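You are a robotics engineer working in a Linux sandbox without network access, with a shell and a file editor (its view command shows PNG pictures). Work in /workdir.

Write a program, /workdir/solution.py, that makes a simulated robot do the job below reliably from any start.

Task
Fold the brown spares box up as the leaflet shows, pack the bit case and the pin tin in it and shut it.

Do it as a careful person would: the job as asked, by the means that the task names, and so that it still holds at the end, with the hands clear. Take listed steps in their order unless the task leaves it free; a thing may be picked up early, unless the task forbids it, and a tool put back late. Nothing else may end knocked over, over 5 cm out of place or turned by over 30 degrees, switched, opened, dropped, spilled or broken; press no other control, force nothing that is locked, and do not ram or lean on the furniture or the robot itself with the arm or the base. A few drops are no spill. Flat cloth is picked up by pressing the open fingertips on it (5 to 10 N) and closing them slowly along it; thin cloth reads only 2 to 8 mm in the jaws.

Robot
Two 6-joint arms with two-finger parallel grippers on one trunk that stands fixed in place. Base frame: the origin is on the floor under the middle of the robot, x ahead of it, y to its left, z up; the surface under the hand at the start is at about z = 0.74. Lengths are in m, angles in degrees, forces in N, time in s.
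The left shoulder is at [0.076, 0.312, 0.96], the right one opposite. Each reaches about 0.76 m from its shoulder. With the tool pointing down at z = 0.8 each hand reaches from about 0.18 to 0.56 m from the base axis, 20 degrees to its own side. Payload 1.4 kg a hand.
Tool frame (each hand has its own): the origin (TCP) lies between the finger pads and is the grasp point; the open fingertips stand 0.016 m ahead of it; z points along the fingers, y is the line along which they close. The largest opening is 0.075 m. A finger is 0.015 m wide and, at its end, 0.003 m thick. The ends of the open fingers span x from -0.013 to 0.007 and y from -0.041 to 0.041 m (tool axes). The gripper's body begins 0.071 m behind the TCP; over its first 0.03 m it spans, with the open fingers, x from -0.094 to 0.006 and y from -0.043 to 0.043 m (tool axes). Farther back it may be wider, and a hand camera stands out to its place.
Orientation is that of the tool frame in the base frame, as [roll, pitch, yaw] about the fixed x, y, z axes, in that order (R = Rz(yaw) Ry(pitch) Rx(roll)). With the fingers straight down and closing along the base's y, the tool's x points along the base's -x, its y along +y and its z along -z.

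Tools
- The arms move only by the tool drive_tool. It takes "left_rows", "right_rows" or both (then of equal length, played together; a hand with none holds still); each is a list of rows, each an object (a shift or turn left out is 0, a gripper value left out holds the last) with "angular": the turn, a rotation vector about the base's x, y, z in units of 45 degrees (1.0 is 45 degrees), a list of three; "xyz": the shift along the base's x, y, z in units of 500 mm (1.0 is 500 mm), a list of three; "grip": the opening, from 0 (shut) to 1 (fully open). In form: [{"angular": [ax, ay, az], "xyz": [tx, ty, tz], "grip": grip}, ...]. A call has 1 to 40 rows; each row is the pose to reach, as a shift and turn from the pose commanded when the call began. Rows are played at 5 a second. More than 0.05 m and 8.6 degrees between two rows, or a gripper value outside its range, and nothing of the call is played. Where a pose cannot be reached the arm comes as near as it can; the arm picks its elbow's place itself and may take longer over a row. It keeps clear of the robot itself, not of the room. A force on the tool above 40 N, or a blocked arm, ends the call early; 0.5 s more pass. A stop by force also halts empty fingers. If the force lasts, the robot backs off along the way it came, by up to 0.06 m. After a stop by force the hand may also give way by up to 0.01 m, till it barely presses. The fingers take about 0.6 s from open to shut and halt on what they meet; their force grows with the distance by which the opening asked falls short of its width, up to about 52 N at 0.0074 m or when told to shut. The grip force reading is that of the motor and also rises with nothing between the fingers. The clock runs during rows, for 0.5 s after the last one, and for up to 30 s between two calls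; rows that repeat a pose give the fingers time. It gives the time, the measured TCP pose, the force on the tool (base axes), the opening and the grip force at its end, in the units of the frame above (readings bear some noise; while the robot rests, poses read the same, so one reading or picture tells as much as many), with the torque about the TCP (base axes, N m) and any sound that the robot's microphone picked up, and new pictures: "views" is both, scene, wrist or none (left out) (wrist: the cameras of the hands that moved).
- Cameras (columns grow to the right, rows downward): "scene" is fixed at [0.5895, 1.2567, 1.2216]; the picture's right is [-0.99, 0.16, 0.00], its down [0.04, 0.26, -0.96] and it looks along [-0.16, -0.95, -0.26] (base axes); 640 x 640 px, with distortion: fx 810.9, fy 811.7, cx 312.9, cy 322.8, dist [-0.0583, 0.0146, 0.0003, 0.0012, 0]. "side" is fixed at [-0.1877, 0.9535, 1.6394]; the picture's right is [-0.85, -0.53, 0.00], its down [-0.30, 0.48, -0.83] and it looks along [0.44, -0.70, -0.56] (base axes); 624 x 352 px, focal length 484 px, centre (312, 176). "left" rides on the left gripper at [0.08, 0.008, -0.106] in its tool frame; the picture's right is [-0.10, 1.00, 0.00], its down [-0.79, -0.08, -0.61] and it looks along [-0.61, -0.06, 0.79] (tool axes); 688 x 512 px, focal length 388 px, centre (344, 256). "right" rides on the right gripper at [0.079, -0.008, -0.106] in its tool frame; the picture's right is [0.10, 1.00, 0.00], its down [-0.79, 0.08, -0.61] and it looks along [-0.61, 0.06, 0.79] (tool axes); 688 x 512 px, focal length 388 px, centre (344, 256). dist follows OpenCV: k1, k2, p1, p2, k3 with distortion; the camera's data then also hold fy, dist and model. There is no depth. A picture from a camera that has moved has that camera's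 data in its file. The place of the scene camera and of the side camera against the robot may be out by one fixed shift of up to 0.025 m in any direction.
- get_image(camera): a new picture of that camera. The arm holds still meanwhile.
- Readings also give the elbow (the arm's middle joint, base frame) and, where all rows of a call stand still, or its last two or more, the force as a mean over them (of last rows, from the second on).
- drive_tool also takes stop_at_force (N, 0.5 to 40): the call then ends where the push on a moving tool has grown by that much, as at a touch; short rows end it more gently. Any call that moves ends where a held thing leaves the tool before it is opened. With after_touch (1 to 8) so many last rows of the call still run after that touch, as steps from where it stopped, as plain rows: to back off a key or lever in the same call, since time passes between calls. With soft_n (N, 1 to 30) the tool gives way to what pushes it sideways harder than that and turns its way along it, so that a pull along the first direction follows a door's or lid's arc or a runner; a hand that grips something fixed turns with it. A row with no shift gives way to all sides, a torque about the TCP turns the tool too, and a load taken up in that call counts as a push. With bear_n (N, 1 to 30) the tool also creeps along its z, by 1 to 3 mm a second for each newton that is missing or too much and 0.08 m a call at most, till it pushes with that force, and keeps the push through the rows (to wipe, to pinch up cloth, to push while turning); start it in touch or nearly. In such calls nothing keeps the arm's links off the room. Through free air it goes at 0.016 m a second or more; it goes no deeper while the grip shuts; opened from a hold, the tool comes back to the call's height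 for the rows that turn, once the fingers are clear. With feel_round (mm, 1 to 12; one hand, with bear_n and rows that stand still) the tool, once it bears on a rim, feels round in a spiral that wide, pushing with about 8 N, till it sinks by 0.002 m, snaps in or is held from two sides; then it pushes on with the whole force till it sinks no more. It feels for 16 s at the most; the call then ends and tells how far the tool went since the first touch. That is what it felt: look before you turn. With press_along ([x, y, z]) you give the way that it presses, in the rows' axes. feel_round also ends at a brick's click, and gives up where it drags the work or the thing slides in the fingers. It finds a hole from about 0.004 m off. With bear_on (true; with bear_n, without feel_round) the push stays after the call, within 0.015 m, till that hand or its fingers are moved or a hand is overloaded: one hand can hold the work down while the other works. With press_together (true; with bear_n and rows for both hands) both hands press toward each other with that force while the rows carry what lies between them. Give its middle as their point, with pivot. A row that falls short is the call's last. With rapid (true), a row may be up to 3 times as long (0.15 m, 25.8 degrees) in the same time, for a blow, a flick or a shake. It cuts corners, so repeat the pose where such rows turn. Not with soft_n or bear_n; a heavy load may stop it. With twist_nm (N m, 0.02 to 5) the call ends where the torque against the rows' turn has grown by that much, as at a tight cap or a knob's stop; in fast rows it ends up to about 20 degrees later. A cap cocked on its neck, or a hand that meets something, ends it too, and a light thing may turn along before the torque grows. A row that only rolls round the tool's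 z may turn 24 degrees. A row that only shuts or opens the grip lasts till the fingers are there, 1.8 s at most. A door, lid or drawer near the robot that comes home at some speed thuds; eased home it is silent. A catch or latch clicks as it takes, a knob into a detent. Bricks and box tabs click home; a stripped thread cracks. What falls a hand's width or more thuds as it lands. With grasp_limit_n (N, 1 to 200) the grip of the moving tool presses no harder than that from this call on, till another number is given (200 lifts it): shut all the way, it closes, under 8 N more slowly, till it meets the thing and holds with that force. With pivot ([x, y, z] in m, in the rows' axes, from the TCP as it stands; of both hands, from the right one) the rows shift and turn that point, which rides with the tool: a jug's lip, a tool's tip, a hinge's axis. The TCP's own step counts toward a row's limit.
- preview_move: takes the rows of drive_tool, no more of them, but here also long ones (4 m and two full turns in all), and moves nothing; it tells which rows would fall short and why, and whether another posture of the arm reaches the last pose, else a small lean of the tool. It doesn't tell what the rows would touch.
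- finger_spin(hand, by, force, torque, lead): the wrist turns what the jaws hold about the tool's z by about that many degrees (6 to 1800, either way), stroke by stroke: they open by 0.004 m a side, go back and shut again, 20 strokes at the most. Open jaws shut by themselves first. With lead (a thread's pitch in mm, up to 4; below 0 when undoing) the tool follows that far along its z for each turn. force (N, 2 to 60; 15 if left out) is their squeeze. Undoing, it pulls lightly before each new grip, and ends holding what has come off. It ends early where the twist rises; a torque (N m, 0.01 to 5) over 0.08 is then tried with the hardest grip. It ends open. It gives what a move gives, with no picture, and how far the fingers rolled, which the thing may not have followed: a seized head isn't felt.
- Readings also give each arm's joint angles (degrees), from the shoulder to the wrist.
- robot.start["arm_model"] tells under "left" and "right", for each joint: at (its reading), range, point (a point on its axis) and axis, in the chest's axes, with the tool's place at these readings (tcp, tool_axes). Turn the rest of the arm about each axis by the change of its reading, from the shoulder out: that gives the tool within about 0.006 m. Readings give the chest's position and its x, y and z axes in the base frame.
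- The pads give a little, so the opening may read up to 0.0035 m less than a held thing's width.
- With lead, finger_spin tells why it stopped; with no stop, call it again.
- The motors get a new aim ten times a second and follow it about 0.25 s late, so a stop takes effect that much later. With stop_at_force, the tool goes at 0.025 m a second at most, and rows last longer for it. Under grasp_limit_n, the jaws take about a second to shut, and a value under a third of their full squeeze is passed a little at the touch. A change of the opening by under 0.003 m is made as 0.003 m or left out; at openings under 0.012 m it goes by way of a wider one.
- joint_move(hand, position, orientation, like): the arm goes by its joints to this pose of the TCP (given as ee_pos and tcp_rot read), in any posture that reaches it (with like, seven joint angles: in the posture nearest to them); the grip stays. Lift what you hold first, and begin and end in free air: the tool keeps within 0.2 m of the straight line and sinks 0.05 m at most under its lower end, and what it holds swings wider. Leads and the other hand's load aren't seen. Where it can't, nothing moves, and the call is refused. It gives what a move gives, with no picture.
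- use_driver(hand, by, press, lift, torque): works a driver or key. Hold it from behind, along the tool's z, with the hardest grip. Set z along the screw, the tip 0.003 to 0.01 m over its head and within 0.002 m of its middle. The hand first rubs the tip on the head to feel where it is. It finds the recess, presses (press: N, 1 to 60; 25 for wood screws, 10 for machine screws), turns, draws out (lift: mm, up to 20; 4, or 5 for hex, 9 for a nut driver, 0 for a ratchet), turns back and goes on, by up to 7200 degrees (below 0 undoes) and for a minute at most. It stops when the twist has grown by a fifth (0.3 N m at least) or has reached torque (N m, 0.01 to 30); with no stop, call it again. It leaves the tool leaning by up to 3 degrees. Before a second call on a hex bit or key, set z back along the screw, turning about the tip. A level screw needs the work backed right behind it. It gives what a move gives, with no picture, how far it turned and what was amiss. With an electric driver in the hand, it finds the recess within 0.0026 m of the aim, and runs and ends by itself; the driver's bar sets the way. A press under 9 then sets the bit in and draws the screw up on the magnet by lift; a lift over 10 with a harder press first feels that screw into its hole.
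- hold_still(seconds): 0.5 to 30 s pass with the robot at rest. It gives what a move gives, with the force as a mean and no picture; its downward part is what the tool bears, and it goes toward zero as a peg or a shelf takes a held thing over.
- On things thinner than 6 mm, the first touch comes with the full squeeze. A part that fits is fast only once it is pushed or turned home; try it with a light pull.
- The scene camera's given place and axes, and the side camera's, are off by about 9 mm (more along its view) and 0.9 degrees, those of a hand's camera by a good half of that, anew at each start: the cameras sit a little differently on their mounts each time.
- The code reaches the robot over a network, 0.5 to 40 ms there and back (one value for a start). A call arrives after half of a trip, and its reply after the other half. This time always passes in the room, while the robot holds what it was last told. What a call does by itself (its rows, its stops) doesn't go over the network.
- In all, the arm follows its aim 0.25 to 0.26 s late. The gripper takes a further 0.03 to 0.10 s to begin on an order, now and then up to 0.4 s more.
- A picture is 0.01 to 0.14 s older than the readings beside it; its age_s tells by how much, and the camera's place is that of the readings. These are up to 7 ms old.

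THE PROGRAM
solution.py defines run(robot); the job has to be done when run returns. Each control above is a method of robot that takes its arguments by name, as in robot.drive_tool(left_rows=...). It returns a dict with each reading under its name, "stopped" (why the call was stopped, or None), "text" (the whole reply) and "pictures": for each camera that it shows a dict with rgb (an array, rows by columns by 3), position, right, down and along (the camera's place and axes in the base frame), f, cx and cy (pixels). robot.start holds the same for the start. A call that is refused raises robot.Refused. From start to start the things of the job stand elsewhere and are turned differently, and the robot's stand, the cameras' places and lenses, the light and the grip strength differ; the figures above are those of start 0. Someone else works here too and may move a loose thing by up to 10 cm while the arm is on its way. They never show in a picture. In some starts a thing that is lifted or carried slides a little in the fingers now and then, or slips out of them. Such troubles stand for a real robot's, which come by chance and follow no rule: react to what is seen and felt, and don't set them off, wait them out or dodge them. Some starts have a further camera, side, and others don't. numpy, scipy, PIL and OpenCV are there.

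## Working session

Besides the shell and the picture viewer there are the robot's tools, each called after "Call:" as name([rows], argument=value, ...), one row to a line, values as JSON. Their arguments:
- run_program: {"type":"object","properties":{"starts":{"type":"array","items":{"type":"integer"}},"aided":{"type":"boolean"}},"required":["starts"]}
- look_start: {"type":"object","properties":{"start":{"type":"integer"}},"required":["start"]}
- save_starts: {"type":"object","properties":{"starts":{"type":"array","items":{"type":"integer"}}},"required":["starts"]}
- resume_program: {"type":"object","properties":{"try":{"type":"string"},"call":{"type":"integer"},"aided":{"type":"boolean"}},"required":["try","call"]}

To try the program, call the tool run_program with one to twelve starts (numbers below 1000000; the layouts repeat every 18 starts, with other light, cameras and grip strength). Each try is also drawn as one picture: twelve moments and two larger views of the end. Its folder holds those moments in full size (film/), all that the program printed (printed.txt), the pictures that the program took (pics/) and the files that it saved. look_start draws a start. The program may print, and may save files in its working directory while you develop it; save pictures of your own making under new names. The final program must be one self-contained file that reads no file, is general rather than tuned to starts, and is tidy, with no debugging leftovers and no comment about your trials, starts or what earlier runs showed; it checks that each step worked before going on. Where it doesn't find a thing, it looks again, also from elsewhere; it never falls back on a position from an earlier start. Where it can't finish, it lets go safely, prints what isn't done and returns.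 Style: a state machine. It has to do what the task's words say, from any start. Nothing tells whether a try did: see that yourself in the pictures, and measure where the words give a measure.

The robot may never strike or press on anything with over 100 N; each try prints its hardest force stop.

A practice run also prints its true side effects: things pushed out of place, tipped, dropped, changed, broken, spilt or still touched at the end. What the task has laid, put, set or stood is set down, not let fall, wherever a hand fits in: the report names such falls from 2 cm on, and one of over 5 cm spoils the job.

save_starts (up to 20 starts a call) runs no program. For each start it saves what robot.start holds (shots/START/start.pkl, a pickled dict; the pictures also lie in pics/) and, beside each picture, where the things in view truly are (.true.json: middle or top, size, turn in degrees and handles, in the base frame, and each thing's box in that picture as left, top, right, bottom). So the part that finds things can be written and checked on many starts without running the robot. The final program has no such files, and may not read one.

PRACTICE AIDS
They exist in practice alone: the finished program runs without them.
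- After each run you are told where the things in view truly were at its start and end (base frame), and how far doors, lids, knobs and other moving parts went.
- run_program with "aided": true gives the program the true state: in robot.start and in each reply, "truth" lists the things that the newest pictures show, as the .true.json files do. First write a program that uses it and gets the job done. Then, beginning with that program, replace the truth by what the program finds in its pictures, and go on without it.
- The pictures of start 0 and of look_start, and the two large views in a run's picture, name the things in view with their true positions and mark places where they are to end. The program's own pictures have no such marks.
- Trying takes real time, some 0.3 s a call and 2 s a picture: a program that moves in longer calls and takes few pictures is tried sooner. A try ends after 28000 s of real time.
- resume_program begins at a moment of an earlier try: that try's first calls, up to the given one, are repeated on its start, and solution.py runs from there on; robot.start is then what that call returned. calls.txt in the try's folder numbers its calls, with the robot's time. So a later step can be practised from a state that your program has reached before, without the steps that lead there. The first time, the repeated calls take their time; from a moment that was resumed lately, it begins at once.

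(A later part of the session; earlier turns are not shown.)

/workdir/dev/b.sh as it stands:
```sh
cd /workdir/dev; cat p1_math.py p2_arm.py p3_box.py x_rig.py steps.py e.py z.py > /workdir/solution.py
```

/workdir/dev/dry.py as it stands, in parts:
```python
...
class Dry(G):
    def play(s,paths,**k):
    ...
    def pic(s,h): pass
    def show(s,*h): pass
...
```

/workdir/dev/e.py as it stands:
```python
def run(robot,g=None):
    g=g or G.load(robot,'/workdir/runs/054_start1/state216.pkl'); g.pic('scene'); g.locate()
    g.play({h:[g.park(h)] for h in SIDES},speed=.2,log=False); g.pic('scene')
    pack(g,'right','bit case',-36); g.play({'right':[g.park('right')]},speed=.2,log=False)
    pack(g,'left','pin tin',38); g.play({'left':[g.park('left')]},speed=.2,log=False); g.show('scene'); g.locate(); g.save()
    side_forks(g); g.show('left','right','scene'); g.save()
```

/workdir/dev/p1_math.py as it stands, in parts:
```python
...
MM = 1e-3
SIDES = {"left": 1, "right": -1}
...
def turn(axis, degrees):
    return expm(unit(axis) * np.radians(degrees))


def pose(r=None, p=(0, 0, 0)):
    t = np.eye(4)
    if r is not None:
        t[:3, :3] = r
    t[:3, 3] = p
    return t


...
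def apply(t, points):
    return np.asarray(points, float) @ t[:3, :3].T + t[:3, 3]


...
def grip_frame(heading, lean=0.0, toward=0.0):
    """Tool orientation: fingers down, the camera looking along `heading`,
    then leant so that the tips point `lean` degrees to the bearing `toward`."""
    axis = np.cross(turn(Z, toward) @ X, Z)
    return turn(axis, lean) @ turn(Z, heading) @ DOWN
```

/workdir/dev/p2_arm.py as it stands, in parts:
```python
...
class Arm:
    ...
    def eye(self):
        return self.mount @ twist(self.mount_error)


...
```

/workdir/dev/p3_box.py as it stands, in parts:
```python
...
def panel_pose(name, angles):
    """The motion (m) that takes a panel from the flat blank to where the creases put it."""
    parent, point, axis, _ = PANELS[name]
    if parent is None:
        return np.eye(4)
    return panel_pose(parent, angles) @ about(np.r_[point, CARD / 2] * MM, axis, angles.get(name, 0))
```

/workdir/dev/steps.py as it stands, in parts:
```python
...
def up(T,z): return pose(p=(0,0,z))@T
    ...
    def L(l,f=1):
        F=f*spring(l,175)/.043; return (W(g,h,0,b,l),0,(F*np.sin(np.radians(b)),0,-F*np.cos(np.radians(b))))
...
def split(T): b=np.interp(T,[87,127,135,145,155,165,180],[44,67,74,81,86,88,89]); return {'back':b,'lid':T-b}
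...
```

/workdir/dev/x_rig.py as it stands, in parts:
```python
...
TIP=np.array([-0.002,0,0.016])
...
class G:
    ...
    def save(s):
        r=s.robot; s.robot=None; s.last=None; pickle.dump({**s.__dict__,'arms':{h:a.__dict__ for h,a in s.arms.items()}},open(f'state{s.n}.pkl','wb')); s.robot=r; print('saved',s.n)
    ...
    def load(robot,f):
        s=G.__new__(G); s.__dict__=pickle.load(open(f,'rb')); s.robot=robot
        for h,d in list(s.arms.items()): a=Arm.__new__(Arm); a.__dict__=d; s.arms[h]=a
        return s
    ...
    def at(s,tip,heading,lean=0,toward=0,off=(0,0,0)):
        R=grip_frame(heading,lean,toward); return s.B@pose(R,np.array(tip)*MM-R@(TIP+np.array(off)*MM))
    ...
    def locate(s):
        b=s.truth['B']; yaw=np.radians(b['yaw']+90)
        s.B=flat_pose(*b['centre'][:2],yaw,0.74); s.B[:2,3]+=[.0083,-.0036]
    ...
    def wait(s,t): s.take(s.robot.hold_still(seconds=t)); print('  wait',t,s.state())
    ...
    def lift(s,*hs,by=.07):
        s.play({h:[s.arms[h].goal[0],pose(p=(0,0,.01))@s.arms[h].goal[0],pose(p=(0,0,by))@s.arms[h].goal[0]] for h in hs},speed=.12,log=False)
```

```bash
cd /workdir; ls runs/055_start1 runs/055_start1/pics; cat runs/055_start1/printed.txt | head -30
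```

```text
runs/055_start1:
calls.txt
film
film.png
pics
printed.txt
solution.py
state232.pkl
state240.pkl

runs/055_start1/pics:
266_scene.json
266_scene.png
267_scene.json
267_scene.png
269_scene.json
269_scene.png
283_scene.json
283_scene.png
289_left.json
289_left.png
290_right.json
290_right.png
291_scene.json
291_scene.png
#221 r tips [  57.8 -383.8    2.6] [  61.9 -338.1    2.4] F [1 0 1] w 45.8 gf 21 
#222 r tips [ 22.7 -36.1  72.8] [-23.1 -36.3  73.1] F [-1 -1 -1] w 45.8 gf 21 bw=43 rbe=84 box [ 6. 12.  0.] 7 t0
#223 r tips [ 23.5 -34.3   7.8] [-22.3 -34.5   7.9] F [-1 -1  2] w 45.8 gf 21  box [ 6. 11.  0.] 7 t0
#227 l tips [  3.3 233.4   3.8] [ 10.4 274.1   3.9] F [-2  0  2] w 41.3 gf 26  box [ 6. 11.  0.] 7 t0
#228 l tips [-20.6  38.   74. ] [20.3 38.  73.7] F [ 0  1 -1] w 40.9 gf 25 bw=42 lf=62 box [13.  6.  0.] 2 t0
#229 l tips [-20.3  37.3  16.5] [20.6 37.2 16.3] F [-1  2  8] w 40.9 gf 25  box [13.  6.  0.] 2 t0
    bw=42 fw=90 iw=101 lbe=85 lfe=90 llw=78 ls=89 l=43 lf=62 rbe=84 rfe=90 rlw=79 rs=89 wt=77 box [13.  6.  0.] 2 t0
saved 232
#233 l tips [119.5  67.8 122.2] [119.5  98.9  90.8] F [1 0 0] w 44.1 gf 0 
#233 r tips [119.6 -99.1  92.4] [119.6 -66.8 124.9] F [-1  0  0] w 45.8 gf 0 
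#234 l tips [ 59.6  61.2 123.4] [59.5 92.3 92.2] F [ 1  0 -1] w 44.1 gf 0 bw=59 lbe=86 l=54 rbe=86
#234 r tips [ 59.6 -93.2  90.3] [ 60.1 -60.7 122.6] F [1 0 0] w 45.8 gf 0 
#235 l tips [ 33.4  56.  117.2] [33.3 87.  85.9] F [0 1 0] w 44.1 gf 0 bw=70 lbe=88 llw=93 l=58 rbe=88 rlw=92 box [-3. -0.  0.] -0 t0
#235 r tips [ 34.8 -87.1  83.9] [ 34.7 -54.7 116.2] F [ 3 -2  0] w 45.8 gf 0  box [-3. -0.  0.] -0 t0
#236 l tips [ 12.5  55.4 108.1] [12.5 86.5 76.8] F [0 2 0] w 44.1 gf 1 bw=77 llw=94 l=61 rlw=93 box [-10.  -1.   0.] -0 t0
#236 r tips [ 15.  -86.9  75.3] [ 14.6 -54.6 107.8] F [ 2 -2  0] w 45.8 gf 1  box [-10.  -1.   0.] -0 t0
#237 l tips [-8.9 54.8 89.6] [-8.6 85.9 58.3] F [1 2 1] w 44.1 gf 1 bw=87 lbe=89 llw=95 l=68 rbe=89 rlw=95 box [-16.  -2.   0.] -0 t0
#237 r tips [ -7.6 -86.6  56.6] [ -8.1 -54.3  89.2] F [ 1 -2 -2] w 45.8 gf 0  box [-16.  -2.   0.] -0 t0
    bw=87 fw=90 iw=101 lbe=89 lfe=90 llw=95 ls=89 l=68 lf=62 rbe=89 rfe=90 rlw=95 rs=89 wt=77 box [-16.  -2.   0.] -0 t0
saved 240
```

View /workdir/runs/055_start1/film.png

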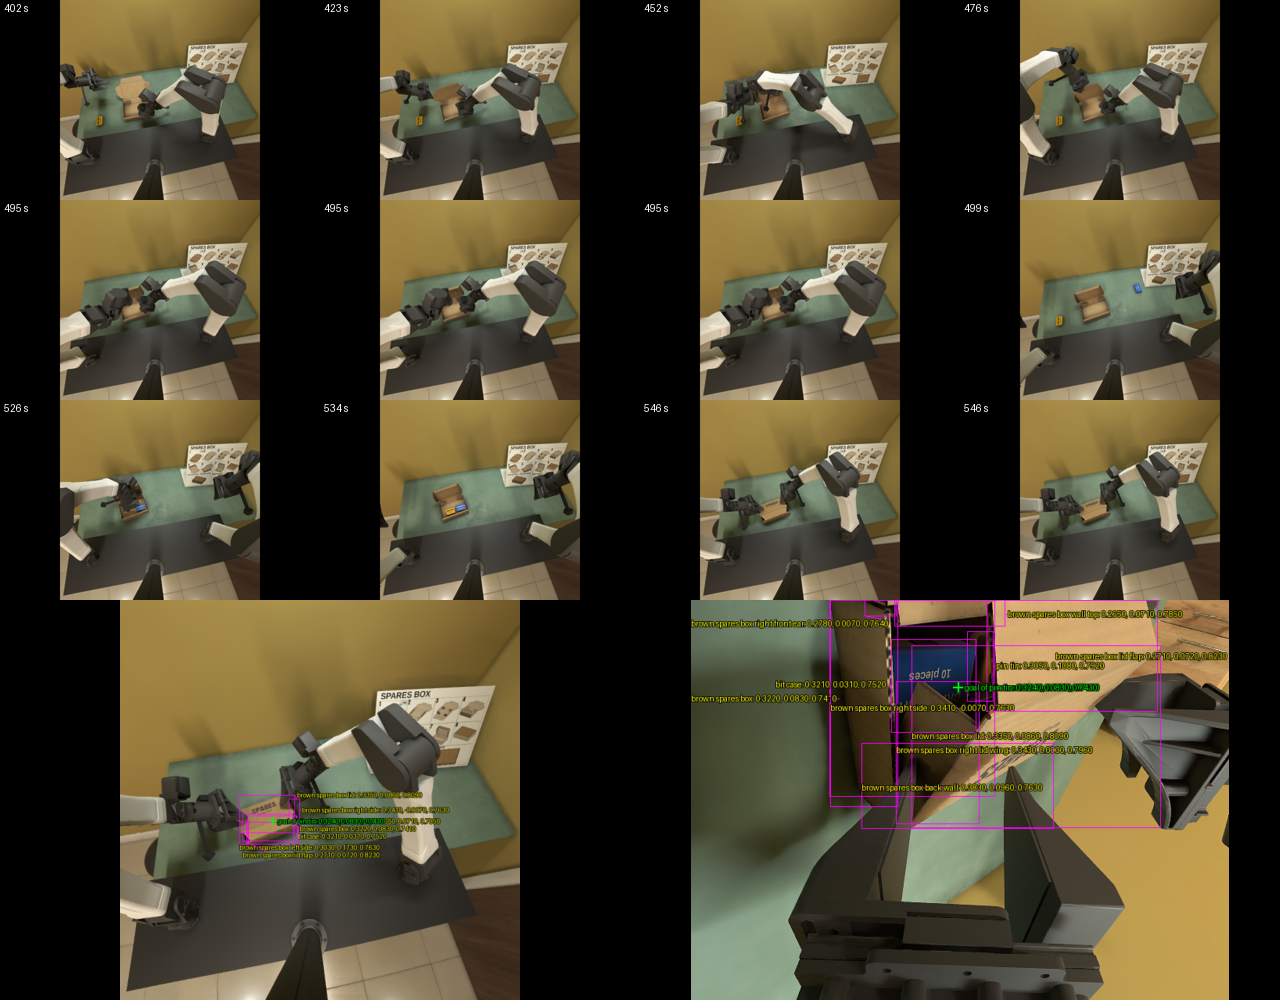

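```bash
cd /workdir; cat dev/mont.py; cat dev/dry.py dev/d.py; python3 dev/mont.py - 'pics/2[89]*.png' -4: 2 1; ls runs/055_start1/film
```

```text
import sys,glob,cv2,numpy as np
# usage: mont.py run pattern first last cols scale [x0 y0 x1 y1]
run=sorted(glob.glob(f'/workdir/runs/{sys.argv[1]}*'))[-1] if sys.argv[1]!='-' else sorted(glob.glob('/workdir/runs/*'))[-1]
fs=sorted(glob.glob(f'{run}/{sys.argv[2]}'))
fs=eval(f'fs[{sys.argv[3]}]') if ':' in sys.argv[3] else [fs[int(i)] for i in sys.argv[3].split(',')]
cols=int(sys.argv[4]); sc=float(sys.argv[5]); ims=[]
for f in fs:
    im=cv2.imread(f)
    if len(sys.argv)>6: x0,y0,x1,y1=map(int,sys.argv[6:10]); im=im[y0:y1,x0:x1]
    im=cv2.resize(im,None,fx=sc,fy=sc,interpolation=cv2.INTER_CUBIC if sc>1 else cv2.INTER_AREA)
    cv2.putText(im,f.split('/')[-1][:-4],(3,14),0,0.5,(0,0,255),1); ims.append(im)
h=max(i.shape[0] for i in ims); w=max(i.shape[1] for i in ims); W=np.zeros((h*((len(ims)+cols-1)//cols),w*cols,3),'u1')
for i,im in enumerate(ims): W[i//cols*h:i//cols*h+im.shape[0],i%cols*w:i%cols*w+im.shape[1]]=im
cv2.imwrite('/tmp/v.png',W)
exec(''.join(open(f'/workdir/dev/{f}.py').read() for f in ('p1_math','p2_arm','p3_box','x_rig','steps')))
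from scipy.spatial import cKDTree
def hand_pts(w=.04):
    P=[(x,y,z) for x in np.linspace(-94,6,9) for y in np.linspace(-43,43,8) for z in(-71,-101)]
    P+=[(30*np.cos(t),30*np.sin(t),z) for t in np.linspace(0,6.28,9) for z in np.linspace(-100,-200,6)]
    P+=[(80+x,y,-106+z) for x in(-15,15) for y in(-15,15) for z in(-15,15)]
    P+=[(x,e*y,16-l) for l in np.linspace(0,87,10) for x in np.linspace(-10-min(l*.7,45),6,4) for e in(1,-1) for y in(w*500,w*500+3+min(l*.38,25))]
    return np.array(P)*MM
class Dry(G):
    def play(s,paths,**k):
        n=max(len(p) for p in paths.values()); st={h:[99,9,9,9] for h in paths}; dm=9
        for i in range(n):
            nxt={}
            for h,p in paths.items():
                w=p[min(i,len(p)-1)]; w=w if isinstance(w,tuple) else (w,None); c=s.arms[h].goal
                nxt[h]=(c[0] if w[0] is None else w[0],c[1] if w[1] is None else w[1],np.zeros(3))
            for t in(.25,.5,.75,1):
                pts={}
                for h,a in s.arms.items():
                    T=blend(a.goal[0],nxt[h][0],t) if h in paths else a.goal[0]; pts[h]=apply(T,hand_pts(nxt[h][1] if h in paths else a.goal[1]))
                    if h in paths:
                        _,q,m=a.to_read(T,a.q); a.q=q if m>-60 else a.q; c=apply(T,[.08,0,-.106]); far=pts[h][pts[h][:,0]>.29]
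                        st[h]=np.minimum(st[h],[m,c[0] if c[2]<.88 else 9,pts[h][:198,2].min()-.74,far[:,1].min() if len(far) else 9])
                dm=min(dm,cKDTree(pts['left']).query(pts['right'])[0].min())
            for h in paths: s.arms[h].goal=nxt[h]
        print(' '.join(f'{h[0]}: m{v[0]:.0f} camx{v[1]*1000:.0f} z{v[2]*1000:.0f} y{v[3]*1000:.0f}' for h,v in st.items()),f'gap{dm*1000:.0f}',end=' | ')
        return {'text':'click'}
    def pic(s,h): pass
    def show(s,*h): pass
def dry(f):
    g=G.load(None,f); g.__class__=Dry; return g
exec(open('/workdir/dev/dry.py').read()); exec(open('/workdir/dev/e.py').read())
Dry.locate=Dry.save=lambda s:0; Dry.state=lambda s,f=0:''
import re
run(None,dry(re.search("'(/workdir/runs.*?)'",open('/workdir/dev/e.py').read()).group(1)))
00_402s.png
01_423s.png
02_452s.png
03_476s.png
04_495s.png
05_495s.png
06_495s.png
07_499s.png
08_526s.png
09_534s.png
10_546s.png
11_546s.png
```

View /tmp/v.png

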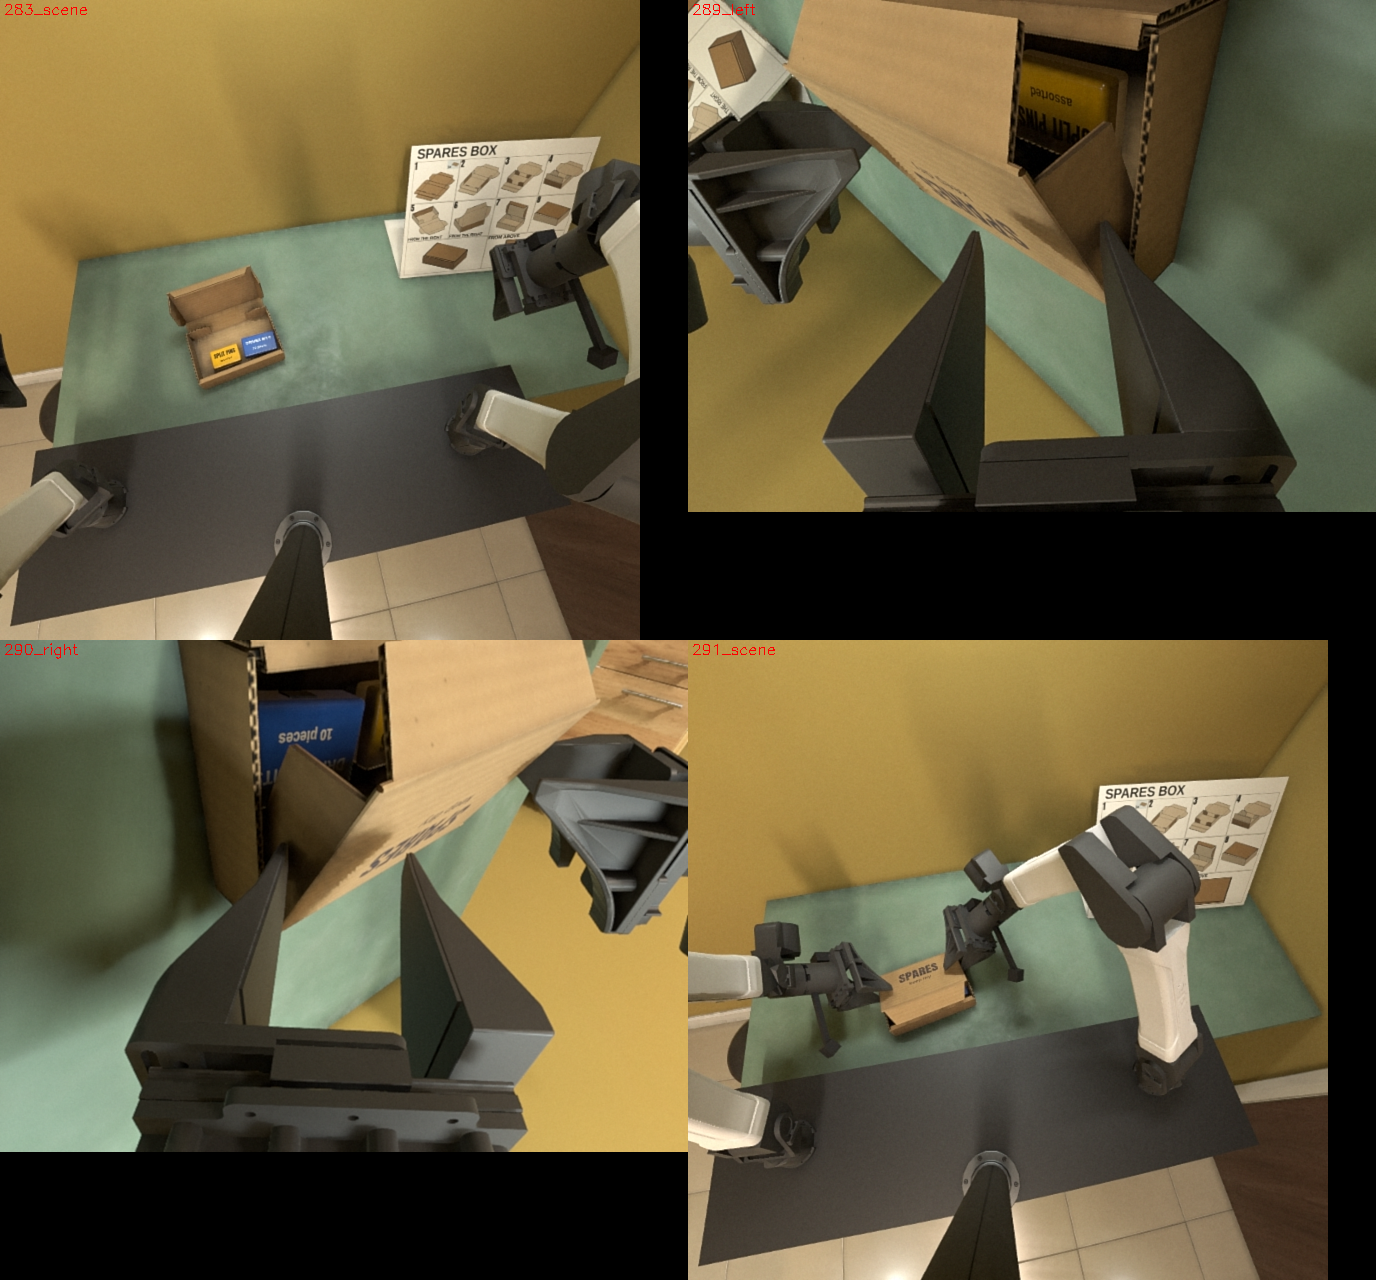

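```bash
cd /workdir; cat >> dev/steps.py <<'EOF'
def lid_finger(g,h,T,s=75,w=60,lam=30,v=56,f=1.5,gap=0):
    e=SIDES[h]; M=panel_pose('lid',split(T)); p=apply(M,np.array([104.5+s,e*v,-gap])*MM); R=turn(X,-e*lam)@grip_frame(0,5,0)
    return (g.B@pose(R,p-R@(TIP+[.006,-e*w/2*MM,0])),w*MM,f*M[:3,2])
def ridge(g,T,f,a=25,d=21,v=-5,out=30,gap=0,F=0,Fz=0,w=None,lean=None):
    A={**split(T),'flap':f}; L=panel_pose('lid',A); M=panel_pose('flap',A)
    p1=apply(L,np.array([218-a,v,-gap])*MM); p2=apply(M,np.array([218+d,v,-gap])*MM); D=p1-p2
    if w is None: w=np.linalg.norm(D)/MM; lean=np.degrees(np.arctan2(D[2],D[0]))
    R=turn(Y,-lean)@grip_frame(90,out,90); s=np.sign(R[0,1]); g.off={'right':np.array([.003,0,0])}
    return (g.B@pose(R,p1-R@(TIP+[.003,s*w/2*MM,0])),w*MM,F*M[:3,2]+Fz*L[:3,2])
def backstop(g,du=0,z=33,f=0,v=-5):
    R=grip_frame(0,8,180)@np.eye(3); R=turn(X,-12)@R
    return (g.B@pose(R,np.array([65.5+du,v,z])*MM-R@(TIP+[.006,0,0])),.06,(-f,0,0))
def tuck(g,T=155):
    g.play({h:[lid_finger(g,h,T,f=.7)] for h in SIDES},speed=.04)
    a=lid_finger(g,'right',T,f=0); r=ridge(g,T,62,gap=15)
    g.play({'left':[lid_finger(g,'left',T,f=2)],'right':[(up(a[0],.03),.06)]},speed=.08)
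    g.play({'right':[(up(r[0],.01),r[1]),r]},speed=.12,spin=40); g.pic('right')
    g.play({'right':[ridge(g,T,62,gap=3),ridge(g,T,64,Fz=1.5)]},speed=.04)
    a=lid_finger(g,'left',T,f=0); b=backstop(g,12)
    g.play({'left':[(up(a[0],.03),.06),(up(b[0],.05),.06),b]},speed=.12,spin=40); g.pic('left')
    g.play({'left':[backstop(g,0)]},speed=.04)
    for fs in ((75,85),(95,105)):
        g.play({'right':[ridge(g,T,f,F=(f-61)*.195,Fz=2.5) for f in fs],'left':[backstop(g,f=(f-61)*.15) for f in fs]},speed=.03,spin=15)
    g.pic('right')
    g.play({'right':[ridge(g,t,105,F=8.6,Fz=3) for t in (159,163)]},speed=.03); g.pic('right')
    g.play({'right':[ridge(g,t,104,F=8.4,Fz=3.5) for t in (165,167)]},speed=.03); g.pic('right')
    g.play({'right':[ridge(g,167,104,w=42,lean=18,Fz=3),ridge(g,167,104,w=55,lean=5,Fz=3)],'left':[backstop(g,f=1)]},speed=.03); g.pic('right')
    g.play({'right':[ridge(g,t,90,w=55,lean=5,Fz=4) for t in (174,180)]+[ridge(g,180,90,w=55,lean=5,Fz=8)]},speed=.03,hold=10); g.pic('right')
    g.off={}; g.play({'left':[backstop(g,8)]},log=False); g.lift('left','right')
EOF
cat > dev/e.py <<'EOF'
def run(robot,g=None):
    g=g or G.load(robot,'/workdir/runs/055_start1/state240.pkl'); g.pic('scene'); g.locate(); g.fine=True
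    tuck(g); g.wait(3); g.show('right','scene'); g.save()
EOF
sed -i 's/^Dry.locate=Dry.save=lambda s:0;/Dry.save=lambda s:0; Dry.wait=lambda s,t:0;/' dev/d.py; python3 dev/d.py
```

```text
l: m33 camx9000 z107 y128 r: m50 camx9000 z107 y-156 gap98 | l: m36 camx9000 z116 y131 r: m57 camx9000 z123 y-135 gap107 | r: m57 camx9000 z150 y-119 gap52 | r: m62 camx9000 z151 y-84 gap50 | l: m28 camx9000 z95 y50 gap4 | l: m37 camx9000 z95 y48 gap6 | r: m61 camx9000 z140 y-85 l: m39 camx9000 z95 y48 gap5 | r: m54 camx306 z130 y-87 l: m39 camx9000 z95 y48 gap5 | r: m46 camx293 z106 y-87 gap12 | r: m43 camx288 z95 y-85 gap27 | r: m45 camx290 z100 y-87 l: m39 camx9000 z95 y48 gap7 | r: m61 camx300 z112 y-88 gap4 | l: m37 camx9000 z95 y48 gap5 | l: m25 camx9000 z95 y50 r: m61 camx300 z112 y-81 gap8 | 
```

```bash
cd /workdir; for l in 16 22; do sed -i "s/R=grip_frame(0,[0-9]*,180)/R=grip_frame(0,$l,180)/" dev/steps.py; python3 dev/d.py; echo; done
```

```text
l: m33 camx9000 z107 y128 r: m50 camx9000 z107 y-156 gap98 | l: m36 camx9000 z116 y131 r: m57 camx9000 z123 y-135 gap107 | r: m57 camx9000 z150 y-119 gap52 | r: m62 camx9000 z151 y-84 gap50 | l: m17 camx9000 z79 y52 gap3 | l: m25 camx9000 z79 y49 gap5 | r: m61 camx9000 z140 y-85 l: m27 camx9000 z79 y49 gap7 | r: m54 camx306 z130 y-87 l: m27 camx9000 z79 y49 gap18 | r: m46 camx293 z106 y-87 gap30 | r: m43 camx288 z95 y-85 gap46 | r: m45 camx290 z100 y-87 l: m27 camx9000 z79 y49 gap11 | r: m61 camx300 z112 y-88 gap12 | l: m26 camx9000 z79 y50 gap21 | l: m14 camx9000 z79 y51 r: m61 camx300 z112 y-81 gap26 | 
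l: m33 camx9000 z107 y128 r: m50 camx9000 z107 y-156 gap98 | l: m36 camx9000 z116 y131 r: m57 camx9000 z123 y-135 gap107 | r: m57 camx9000 z150 y-119 gap52 | r: m62 camx9000 z151 y-84 gap50 | l: m7 camx9000 z67 y53 gap6 | l: m16 camx9000 z67 y50 gap15 | r: m61 camx9000 z140 y-85 l: m18 camx9000 z67 y50 gap18 | r: m54 camx306 z130 y-87 l: m18 camx9000 z67 y50 gap32 | r: m46 camx293 z106 y-87 gap43 | r: m43 camx288 z95 y-85 gap60 | r: m45 camx290 z100 y-87 l: m18 camx9000 z67 y50 gap25 | r: m61 camx300 z112 y-88 gap26 | l: m16 camx9000 z67 y51 gap35 | l: m4 camx9000 z67 y52 r: m61 camx300 z112 y-81 gap40 | 
```

```bash
cd /workdir; python3 - <<'EOF'
import re
s=open('dev/steps.py').read()
a=s.index('def backstop'); b=s.index('def tuck')
s=s[:a]+'''def backstop(g,du=0,z=33,f=0,v=-5):
    return (g.at((67+du,v,z),-75,32,-125),0,(-f,0,0))
'''+s[b:]
s=s.replace("(up(b[0],.05),.06),b]","(up(b[0],.06),0),b]")
open('dev/steps.py','w').write(s)
EOF
python3 dev/d.py
```

```text
l: m33 camx9000 z107 y128 r: m50 camx9000 z107 y-156 gap98 | l: m36 camx9000 z116 y131 r: m57 camx9000 z123 y-135 gap107 | r: m57 camx9000 z150 y-119 gap52 | r: m62 camx9000 z151 y-84 gap50 | l: m26 camx394 z87 y45 gap40 | l: m37 camx382 z87 y42 gap60 | r: m61 camx9000 z140 y-85 l: m39 camx382 z87 y42 gap62 | r: m54 camx306 z130 y-87 l: m39 camx382 z87 y42 gap70 | r: m46 camx293 z106 y-87 gap75 | r: m43 camx288 z95 y-85 gap82 | r: m45 camx290 z100 y-87 l: m39 camx382 z87 y42 gap64 | r: m61 camx300 z112 y-88 gap64 | l: m37 camx384 z87 y43 gap66 | l: m25 camx390 z87 y44 r: m61 camx300 z112 y-81 gap71 | 
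```

```bash
cd /workdir; sh dev/b.sh
```

```text
(no output)
```

Call:
resume_program(try="055_start1", call=240, aided=true)

```text
start 1: the program ran to its end; ended at 577 s after 25 calls; force stops 0; side effects: spares flap is still touched; picture: runs/056_start1/film.png
truly, at the start (base frame, m): brown spares box middle [0.407, -0.049, 0.741], turned -94.0 degrees; bit case middle [0.448, -0.266, 0.749], turned -175.0 degrees; brown spares box inside top [0.409, -0.049, 0.743], turned -94.0 degrees; pin tin middle [0.47, 0.129, 0.749], turned 23.0 degrees; brown spares box right front ear middle [0.315, -0.157, 0.741], turned to -0.0 degrees (shut 90.0, open 0.0); brown spares box right side middle [0.4, -0.162, 0.741], turned to 0.0 degrees (shut 90.0, open 0.0); brown spares box right back ear middle [0.482, -0.167, 0.741], turned to 0.0 degrees (shut 90.0, open 0.0); brown spares box front wall middle [0.324, -0.044, 0.741], turned to -0.0 degrees (shut 90.0, open 0.0); brown spares box wall top middle [0.299, -0.042, 0.741], turned to -0.0 degrees (shut 90.0, open 0.0); brown spares box inner wall middle [0.275, -0.041, 0.741], turned to 0.0 degrees (shut 90.0, open 0.0); brown spares box back wall middle [0.49, -0.055, 0.741], turned to -0.0 degrees (shut 90.0, open 0.0); brown spares box right lid wing middle [0.564, -0.162, 0.741], turned to 0.0 degrees (shut 90.0, open 0.0); brown spares box left front ear middle [0.329, 0.069, 0.741], turned to -0.0 degrees (shut 90.0, open 0.0); brown spares box lid middle [0.568, -0.06, 0.741], turned to -0.0 degrees (shut 90.0, open 0.0); brown spares box left side middle [0.414, 0.064, 0.741], turned to 0.0 degrees (shut 90.0, open 0.0); box leaflet middle [0.533, -0.546, 0.873], turned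 -94.0 degrees
truly, at the end (base frame, m): brown spares box middle [0.324, 0.089, 0.741], turned -81.0 degrees; bit case middle [0.32, 0.039, 0.752], turned -88.0 degrees; brown spares box inside top [0.326, 0.09, 0.743], turned -81.0 degrees; pin tin middle [0.309, 0.116, 0.752], turned -82.0 degrees; brown spares box lid flap middle [0.286, 0.083, 0.844], turned to 59.2 degrees (shut 90.0, open 0.0); brown spares box lid middle [0.347, 0.093, 0.817], turned to 63.8 degrees (shut 90.0, open 0.0); brown spares box wall top middle [0.266, 0.08, 0.785], turned to 76.2 degrees (shut 90.0, open 0.0); brown spares box back wall middle [0.389, 0.1, 0.763], turned to 80.2 degrees (shut 90.0, open 0.0); brown spares box inner wall middle [0.27, 0.081, 0.765], turned to 102.6 degrees (shut 90.0, open 0.0); brown spares box front wall middle [0.263, 0.08, 0.763], turned to 89.5 degrees (shut 90.0, open 0.0); brown spares box right lid wing middle [0.35, 0.005, 0.806], turned to 87.1 degrees (shut 90.0, open 0.0); brown spares box left back ear middle [0.371, 0.166, 0.764], turned to 88.6 degrees (shut 90.0, open 0.0); brown spares box left lid wing middle [0.322, 0.178, 0.806], turned to 85.8 degrees (shut 90.0, open 0.0); brown spares box right side middle [0.339, -0.001, 0.763], turned to 89.6 degrees (shut 90.0, open 0.0); brown spares box left side middle [0.31, 0.18, 0.763], turned to 88.5 degrees (shut 90.0, open 0.0)
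truly, parts that move: brown spares box right front ear turns from 90 (shut) to 0 (open) degrees: -0 at the start, -0 to 90.1 on the way, 89.6 at the end; brown spares box right side turns from 90 (shut) to 0 (open) degrees: 0 at the start, 0 to 89.7 on the way, 89.6 at the end; brown spares box right back ear turns from 90 (shut) to 0 (open) degrees: 0 at the start, 0 to 97.6 on the way, 89.1 at the end; brown spares box front wall turns from 90 (shut) to 0 (open) degrees: -0 at the start, -0 to 90.6 on the way, 89.5 at the end; brown spares box wall top turns from 90 (shut) to 0 (open) degrees: -0 at the start, -0 to 77.4 on the way, 76.2 at the end; brown spares box inner wall turns from 90 (shut) to 0 (open) degrees: 0 at the start, 0 to 102.6 on the way, 102.6 at the end; brown spares box back wall turns from 90 (shut) to 0 (open) degrees: -0 at the start, -0 to 86.6 on the way, 80.2 at the end; brown spares box right lid wing turns from 90 (shut) to 0 (open) degrees: 0 at the start, 0 to 95.9 on the way, 87.1 at the end
#242 l tips [ 0.3 56.  77.9] [  0.2 107.8  48. ] F [-1  0 -1] w 59.8 gf 0 bw=80.1 iw=101.5 llw=86.3 l=71.4 rlw=87.2 rs=89.7 box [-3.  1.  0.] -1 t0
#242 r tips [   2.  -105.1   48.6] [  1.7 -53.8  79.3] F [1 1 0] w 59.8 gf 0  box [-3.  1.  0.] -1 t0
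#243 l tips [-0.3 56.5 77.1] [ -0.6 108.5  47.7] F [0 0 1] w 59.8 gf 0 l=71.6 box [-3.  1.  0.] -1 t0
#243 r tips [   0.8 -107.1   76.7] [  0.6 -55.4 106.7] F [0 0 0] w 59.8 gf 0  box [-3.  1.  0.] -1 t0
#244 r tips [-9.1 -2.1 98.1] [-66.   -2.   94.1] F [0 0 1] w 57.0 gf 0 bw=84.0 box [-3.  1.  0.] -1 t0
#246 r tips [-19.1  -2.1  83.6] [-59.9  -2.5  81.1] F [0 0 1] w 40.9 gf 0 l=74.5 box [-3.  1.  0.] -1 t0
#247 l tips [78.2 -5.8 33.9] F [-2  0  1] w 0.0 gf 39 bw=84.6 ls=88.5 box [-3.  1.  0.] -1 t0
#249 l tips [66.3 -5.  31.2] F [3 0 0] w 0.0 gf 38  box [-3.  1.  0.] -1 t0
#250 r tips [-23.7 -10.   72.7] [-58.3 -10.1  65.9] F [-1  0  2] w 35.3 gf 1 bw=86.3 llw=86.7 l=80.0 lf=67.1 box [-6. -1.  0.] 1 t0
#250 l tips [60.1 -3.3 31.8] F [ 4  0 -1] w 0.0 gf 38  box [-6. -1.  0.] 1 t0
#251 r tips [-27.1  -9.9  76.2] [-55.9 -10.1  66.5] F [-8 -2  5] w 30.4 gf 4 l=80.6 lf=67.5 box [-6. -1.  0.] 1 t0
#251 l tips [59.3 -2.7 31.1] F [4 2 1] w 0.0 gf 38  box [-6. -1.  0.] 1 t0
#253 r tips [-30.3  -9.2  76.5] [-57.3  -9.3  62.4] F [-15  -8  15] w 30.4 gf 3 fw=90.6 l=82.4 lf=62.8 box [-5.  0.  0.] 1 t0
#255 r tips [-26.   -1.7  79. ] [-51.1  -1.4  62.5] F [-14  -5  15] w 30.1 gf 2  box [3. 4. 0.] -3 t0
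#257 r tips [-20.2  -1.   69.5] [-74.9  -1.1  64. ] F [0 0 3] w 54.9 gf 0 bw=86.6 fw=89.5 iw=102.6 lf=61.2 wt=76.2 box [2. 5. 0.] -3 t0
#257 l tips [69.5 -2.6 30.7] F [1 1 0] w 0.0 gf 38  box [2. 5. 0.] -3 t0
#259 r tips [-21.3  -0.3  66.3] [-75.5   0.1  59.9] F [-3 -4 18] w 54.6 gf 0 bw=85.8 l=83.1 lf=59.5 box [2. 5. 0.] -3 t0
  wait 3 bw=80.2 llw=85.8 l=63.8 lf=59.2 box [2. 5. 0.] -3 t0
    bw=80.2 fw=89.5 iw=102.6 lbe=88.6 lfe=89.5 llw=85.8 ls=88.5 l=63.8 lf=59.2 rbe=89.1 rfe=89.6 rlw=87.1 rs=89.6 wt=76.2 box [2. 5. 0.] -3 t0
saved 265
```

```bash
cd /workdir; python3 - <<'EOF'
s=open('dev/steps.py').read()
a=s.index('def ridge'); 
s=s[:a]+'''def ridge(g,T,f,a=22,d=21,v=-5,out=30,gap=0,k=0,Fz=0,w=None,lean=None):
    A={**split(T),'flap':f}; L=panel_pose('lid',A); M=panel_pose('flap',A)
    p1=apply(L,np.array([218-a,v,-gap-(3 if w is None else 0)])*MM); p2=apply(M,np.array([218+d,v,-gap])*MM); D=p1-p2
    r=p2-apply(L,[.1045,0,0]); F=np.linalg.solve([M[[0,2],2],[-r[2],r[0]]],[max(0,f-60)*.0041/d*1000,.0043*(A['lid']-40)])*k
    if w is None: w=np.linalg.norm(D)/MM; lean=np.degrees(np.arctan2(D[2],D[0]))
    R=turn(Y,-lean)@grip_frame(90,out,90); s=np.sign(R[0,1]); g.off={'right':np.array([.003,0,0])}
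    return (g.B@pose(R,p1-R@(TIP+[.003,s*w/2*MM,0])),w*MM,np.array([F[0],0,F[1]])+Fz*L[:3,2])
def backstop(g,du=0,z=33,f=0,v=-5):
    return (g.at((68+du,v,z),-75,32,-125),0,(-f,0,0))
def tuck(g,T=147):
    r=ridge(g,T-4,60,gap=12); b=backstop(g,14)
    g.play({'right':[(up(r[0],.02),r[1]),r],'left':[(up(b[0],.06),0),b]},speed=.12,spin=40); g.pic('right')
    g.play({'right':[ridge(g,T,60)],'left':[backstop(g,2)]},speed=.04)
    for fs in ((70,80),(88,95),(102,108)):
        P=[ridge(g,T,f,k=1) for f in fs]
        g.play({'right':P,'left':[backstop(g,f=max(0,p[2][0]-1)) for p in P]},speed=.03,spin=15); print(P[-1][2])
    g.pic('right')
    for ts in ((152,157),(160,163),(165,167)):
        P=[ridge(g,t,106,k=1) for t in ts]
        g.play({'right':P,'left':[backstop(g,f=p[2][0]-1) for p in P]},speed=.03,spin=15)
    g.pic('right')
    g.play({'right':[ridge(g,167,104,w=42,lean=18,Fz=2),ridge(g,167,104,w=55,lean=5,Fz=2)],'left':[backstop(g,f=1)]},speed=.03); g.pic('right')
    g.play({'right':[ridge(g,t,90,w=55,lean=5,Fz=3) for t in (174,180)]+[ridge(g,180,90,w=55,lean=5,Fz=6)]},speed=.03,hold=10); g.pic('right')
    g.off={}; g.play({'left':[backstop(g,8)]},log=False); g.lift('left','right')
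'''
open('dev/steps.py','w').write(s)
EOF
sed -i 's/055_start1\/state240/056_start1\/state265/' dev/e.py; python3 dev/d.py; sh dev/b.sh
```

```text
r: m42 camx9000 z183 y-83 l: m22 camx406 z87 y45 gap41 | r: m49 camx9000 z171 y-74 l: m33 camx394 z87 y44 gap55 | r: m57 camx9000 z159 y-76 l: m35 camx392 z87 y44 gap56 | [ 3.2  0.  -2.3]
r: m63 camx9000 z150 y-77 l: m35 camx392 z87 y44 gap62 | [ 5.9  0.  -3.4]
r: m58 camx9000 z142 y-77 l: m35 camx392 z87 y44 gap65 | [ 8.5  0.  -4.4]
r: m48 camx288 z115 y-78 l: m35 camx392 z87 y44 gap68 | r: m43 camx279 z97 y-78 l: m35 camx392 z87 y44 gap81 | r: m40 camx273 z85 y-62 l: m35 camx392 z87 y44 gap85 | r: m43 camx277 z93 y-78 l: m35 camx392 z87 y44 gap68 | r: m62 camx292 z112 y-75 gap68 | l: m34 camx394 z87 y44 gap69 | l: m21 camx400 z87 y45 r: m62 camx292 z112 y-75 gap75 | 
```

Call:
resume_program(try="056_start1", call=265, aided=true)

```text
start 1: the program crashed; ended at 589 s after 13 calls; force stops 0; side effects: spares lid is still touched; picture: runs/057_start1/film.png
truly, at the start (base frame, m): brown spares box middle [0.407, -0.049, 0.741], turned -94.0 degrees; bit case middle [0.448, -0.266, 0.749], turned -175.0 degrees; brown spares box inside top [0.409, -0.049, 0.743], turned -94.0 degrees; pin tin middle [0.47, 0.129, 0.749], turned 23.0 degrees; brown spares box right front ear middle [0.315, -0.157, 0.741], turned to -0.0 degrees (shut 90.0, open 0.0); brown spares box right side middle [0.4, -0.162, 0.741], turned to 0.0 degrees (shut 90.0, open 0.0); brown spares box right back ear middle [0.482, -0.167, 0.741], turned to 0.0 degrees (shut 90.0, open 0.0); brown spares box front wall middle [0.324, -0.044, 0.741], turned to -0.0 degrees (shut 90.0, open 0.0); brown spares box wall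 top middle [0.299, -0.042, 0.741], turned to -0.0 degrees (shut 90.0, open 0.0); brown spares box inner wall middle [0.275, -0.041, 0.741], turned to 0.0 degrees (shut 90.0, open 0.0); brown spares box back wall middle [0.49, -0.055, 0.741], turned to -0.0 degrees (shut 90.0, open 0.0); brown spares box right lid wing middle [0.564, -0.162, 0.741], turned to 0.0 degrees (shut 90.0, open 0.0); brown spares box left front ear middle [0.329, 0.069, 0.741], turned to -0.0 degrees (shut 90.0, open 0.0); brown spares box lid middle [0.568, -0.06, 0.741], turned to -0.0 degrees (shut 90.0, open 0.0); brown spares box left side middle [0.414, 0.064, 0.741], turned to 0.0 degrees (shut 90.0, open 0.0); box leaflet middle [0.533, -0.546, 0.873], turned -94.0 degrees
truly, at the end (base frame, m): brown spares box middle [0.251, 0.063, 0.741], turned -63.0 degrees; bit case middle [0.262, 0.013, 0.752], turned -71.0 degrees; brown spares box inside top [0.252, 0.064, 0.743], turned -63.0 degrees; pin tin middle [0.228, 0.084, 0.752], turned -65.0 degrees; brown spares box lid middle [0.333, 0.104, 0.83], turned to 39.7 degrees (shut 90.0, open 0.0); brown spares box back wall middle [0.319, 0.097, 0.758], turned to 48.6 degrees (shut 90.0, open 0.0); brown spares box right lid wing middle [0.359, 0.017, 0.833], turned to 78.7 degrees (shut 90.0, open 0.0); brown spares box right back ear middle [0.334, 0.03, 0.763], turned to 86.2 degrees (shut 90.0, open 0.0); brown spares box lid flap middle [0.321, 0.099, 0.895], turned to 61.1 degrees (shut 90.0, open 0.0); brown spares box left back ear middle [0.274, 0.151, 0.764], turned to 85.2 degrees (shut 90.0, open 0.0); brown spares box right side middle [0.292, -0.019, 0.763], turned to 89.6 degrees (shut 90.0, open 0.0); brown spares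 box left lid wing middle [0.279, 0.178, 0.834], turned to 78.2 degrees (shut 90.0, open 0.0); brown spares box wall top middle [0.198, 0.037, 0.785], turned to 76.2 degrees (shut 90.0, open 0.0); brown spares box inner wall middle [0.202, 0.039, 0.765], turned to 102.6 degrees (shut 90.0, open 0.0); brown spares box front wall middle [0.196, 0.036, 0.763], turned to 89.5 degrees (shut 90.0, open 0.0); brown spares box left side middle [0.21, 0.146, 0.763], turned to 88.5 degrees (shut 90.0, open 0.0)
truly, parts that move: brown spares box right front ear turns from 90 (shut) to 0 (open) degrees: -0 at the start, -0 to -0 on the way, -0 at the end; brown spares box right side turns from 90 (shut) to 0 (open) degrees: 0 at the start, 0 to 89.7 on the way, 89.6 at the end; brown spares box right back ear turns from 90 (shut) to 0 (open) degrees: 0 at the start, 0 to 97.5 on the way, 86.2 at the end; brown spares box front wall turns from 90 (shut) to 0 (open) degrees: -0 at the start, -0 to 90.6 on the way, 89.5 at the end; brown spares box wall top turns from 90 (shut) to 0 (open) degrees: -0 at the start, -0 to 77.4 on the way, 76.2 at the end; brown spares box inner wall turns from 90 (shut) to 0 (open) degrees: 0 at the start, 0 to 102.6 on the way, 102.6 at the end; brown spares box back wall turns from 90 (shut) to 0 (open) degrees: -0 at the start, -0 to 86.6 on the way, 48.6 at the end; brown spares box right lid wing turns from 90 (shut) to 0 (open) degrees: 0 at the start, 0 to 95.9 on the way, 78.7 at the end
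 llw=82.3 l=60.7 lf=106.2 box [5. 4. 0.] -0 t0
#269 l tips [84.5 -7.5 34.3] F [2 0 1] w 0.0 gf 38  box [5. 4. 0.] -0 t0
#270 r tips [-2.9 -4.8 97.9] [-39.   -4.6  91.3] F [-2  0  2] w 36.7 gf 0 bw=67.1 lbe=87.3 llw=78.2 l=59.5 lf=124.4 rlw=84.2 box [-2.  1.  0.] 3 t0
#270 l tips [77.6 -6.7 33.8] F [4 0 1] w 0.0 gf 38  box [-2.  1.  0.] 3 t0
[ 3.2  0.  -2.3]
#271 r tips [ 18.6 -12.6 102.3] [-12.5 -11.2  89.9] F [0 1 0] w 33.6 gf 0 bw=49.5 lbe=85.3 l=37.0 lf=66.9 rbe=86.3 rlw=78.7 box [-53.  -8.   1.] 11 t0
#271 l tips [37.8  0.7 35.2] F [0 0 0] w 0.0 gf 38  box [-53.  -8.   1.] 11 t0
[ 5.9  0.  -3.4]
#272 r tips [ 25.3 -16.6 106.4] [ -1.6 -14.9  91.5] F [ 0  0 -1] w 30.8 gf 0 bw=46.7 l=34.5 lf=61.2 box [-71. -13.   0.] 16 t0
#272 l tips [20.9  4.3 37.2] F [0 0 0] w 0.0 gf 38  box [-71. -13.   0.] 16 t0
[ 8.5  0.  -4.4]
#274 r tips [ 13.6 -14.6 102.9] [-10.5 -12.5  83.8] F [0 0 0] w 30.8 gf 0 l=38.9 box [-72. -13.   0.] 17 t0
#274 l tips [19.4  5.1 37.9] F [2 0 0] w 0.0 gf 39  box [-72. -13.   0.] 17 t0
#275 r tips [  7.3 -15.1  96.7] [-14.8 -12.8  75.4] F [-1  0  1] w 30.8 gf 0 bw=48.5 l=39.6 box [-76. -13.   0.] 18 t0
#275 l tips [14.1  6.6 38.9] F [0 1 0] w 0.0 gf 39  box [-76. -13.   0.] 18 t0
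#276 r tips [  4.1 -15.1  92.7] [-16.5 -12.7  69.9] F [0 0 1] w 30.8 gf 0 bw=48.6 box [-76. -14.   0.] 18 t0
#276 l tips [13.7  6.4 38.9] F [-1 -1  0] w 0.0 gf 38  box [-76. -14.   0.] 18 t0
Traceback (most recent call last):
  File "solution.py", line 599, in run
    try: _run(robot)
         ~~~~^^^^^^^
  File "solution.py", line 595, in run
    tuck(g); g.wait(3); g.show('right','scene'); g.save()
    ~~~~^^^
  File "solution.py", line 590, in tuck
    g.play({'right':[ridge(g,167,104,w=42,lean=18,Fz=2),ridge(g,167,104,w=55,lean=5,Fz=2)],'left':[backstop(g,f=1)]},speed=.03); g.pic('right')
    ~~~~~~^^^^^^^^^^^^^^^^^^^^^^^^^^^^^^^^^^^^^^^^^^^^^^^^^^^^^^^^^^^^^^^^^^^^^^^^^^^^^^^^^^^^^^^^^^^^^^^^^^^^^^^^^^^^^^^^^^^^^
  File "solution.py", line 294, in play
    o=s.robot.drive_tool(**rows,**k); s.take(o)
Refused: row 4 steps farther than a row can; nothing moved
```

```bash
cd /workdir; head -8 runs/057_start1/printed.txt; ls runs/057_start1/pics; python3 dev/mont.py - 'pics/*.png' -5:-1 2 0.8
```

```text
#267 r tips [  2.7  -3.9 130.5] [-48.5  -3.6 135.1] F [ 0 -1  8] w 51.4 gf 0 bw=68.5 lbe=87.5 llw=83.0 l=61.6 lf=86.9 rbe=88.0 rlw=85.1 box [5. 4. 0.] -0 t0
#267 l tips [87.7 -6.6 40.7] F [-2  0  0] w 0.0 gf 38  box [5. 4. 0.] -0 t0
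#269 r tips [-11.2   0.2 103.6] [-51.1   0.  104.3] F [0 0 2] w 39.9 gf 0 llw=82.3 l=60.7 lf=106.2 box [5. 4. 0.] -0 t0
#269 l tips [84.5 -7.5 34.3] F [2 0 1] w 0.0 gf 38  box [5. 4. 0.] -0 t0
#270 r tips [-2.9 -4.8 97.9] [-39.   -4.6  91.3] F [-2  0  2] w 36.7 gf 0 bw=67.1 lbe=87.3 llw=78.2 l=59.5 lf=124.4 rlw=84.2 box [-2.  1.  0.] 3 t0
#270 l tips [77.6 -6.7 33.8] F [4 0 1] w 0.0 gf 38  box [-2.  1.  0.] 3 t0
[ 3.2  0.  -2.3]
#271 r tips [ 18.6 -12.6 102.3] [-12.5 -11.2  89.9] F [0 1 0] w 33.6 gf 0 bw=49.5 lbe=85.3 l=37.0 lf=66.9 rbe=86.3 rlw=78.7 box [-53.  -8.   1.] 11 t0
321_scene.json
321_scene.png
322_scene.json
322_scene.png
324_right.json
324_right.png
329_right.json
329_right.png
333_right.json
333_right.png
```

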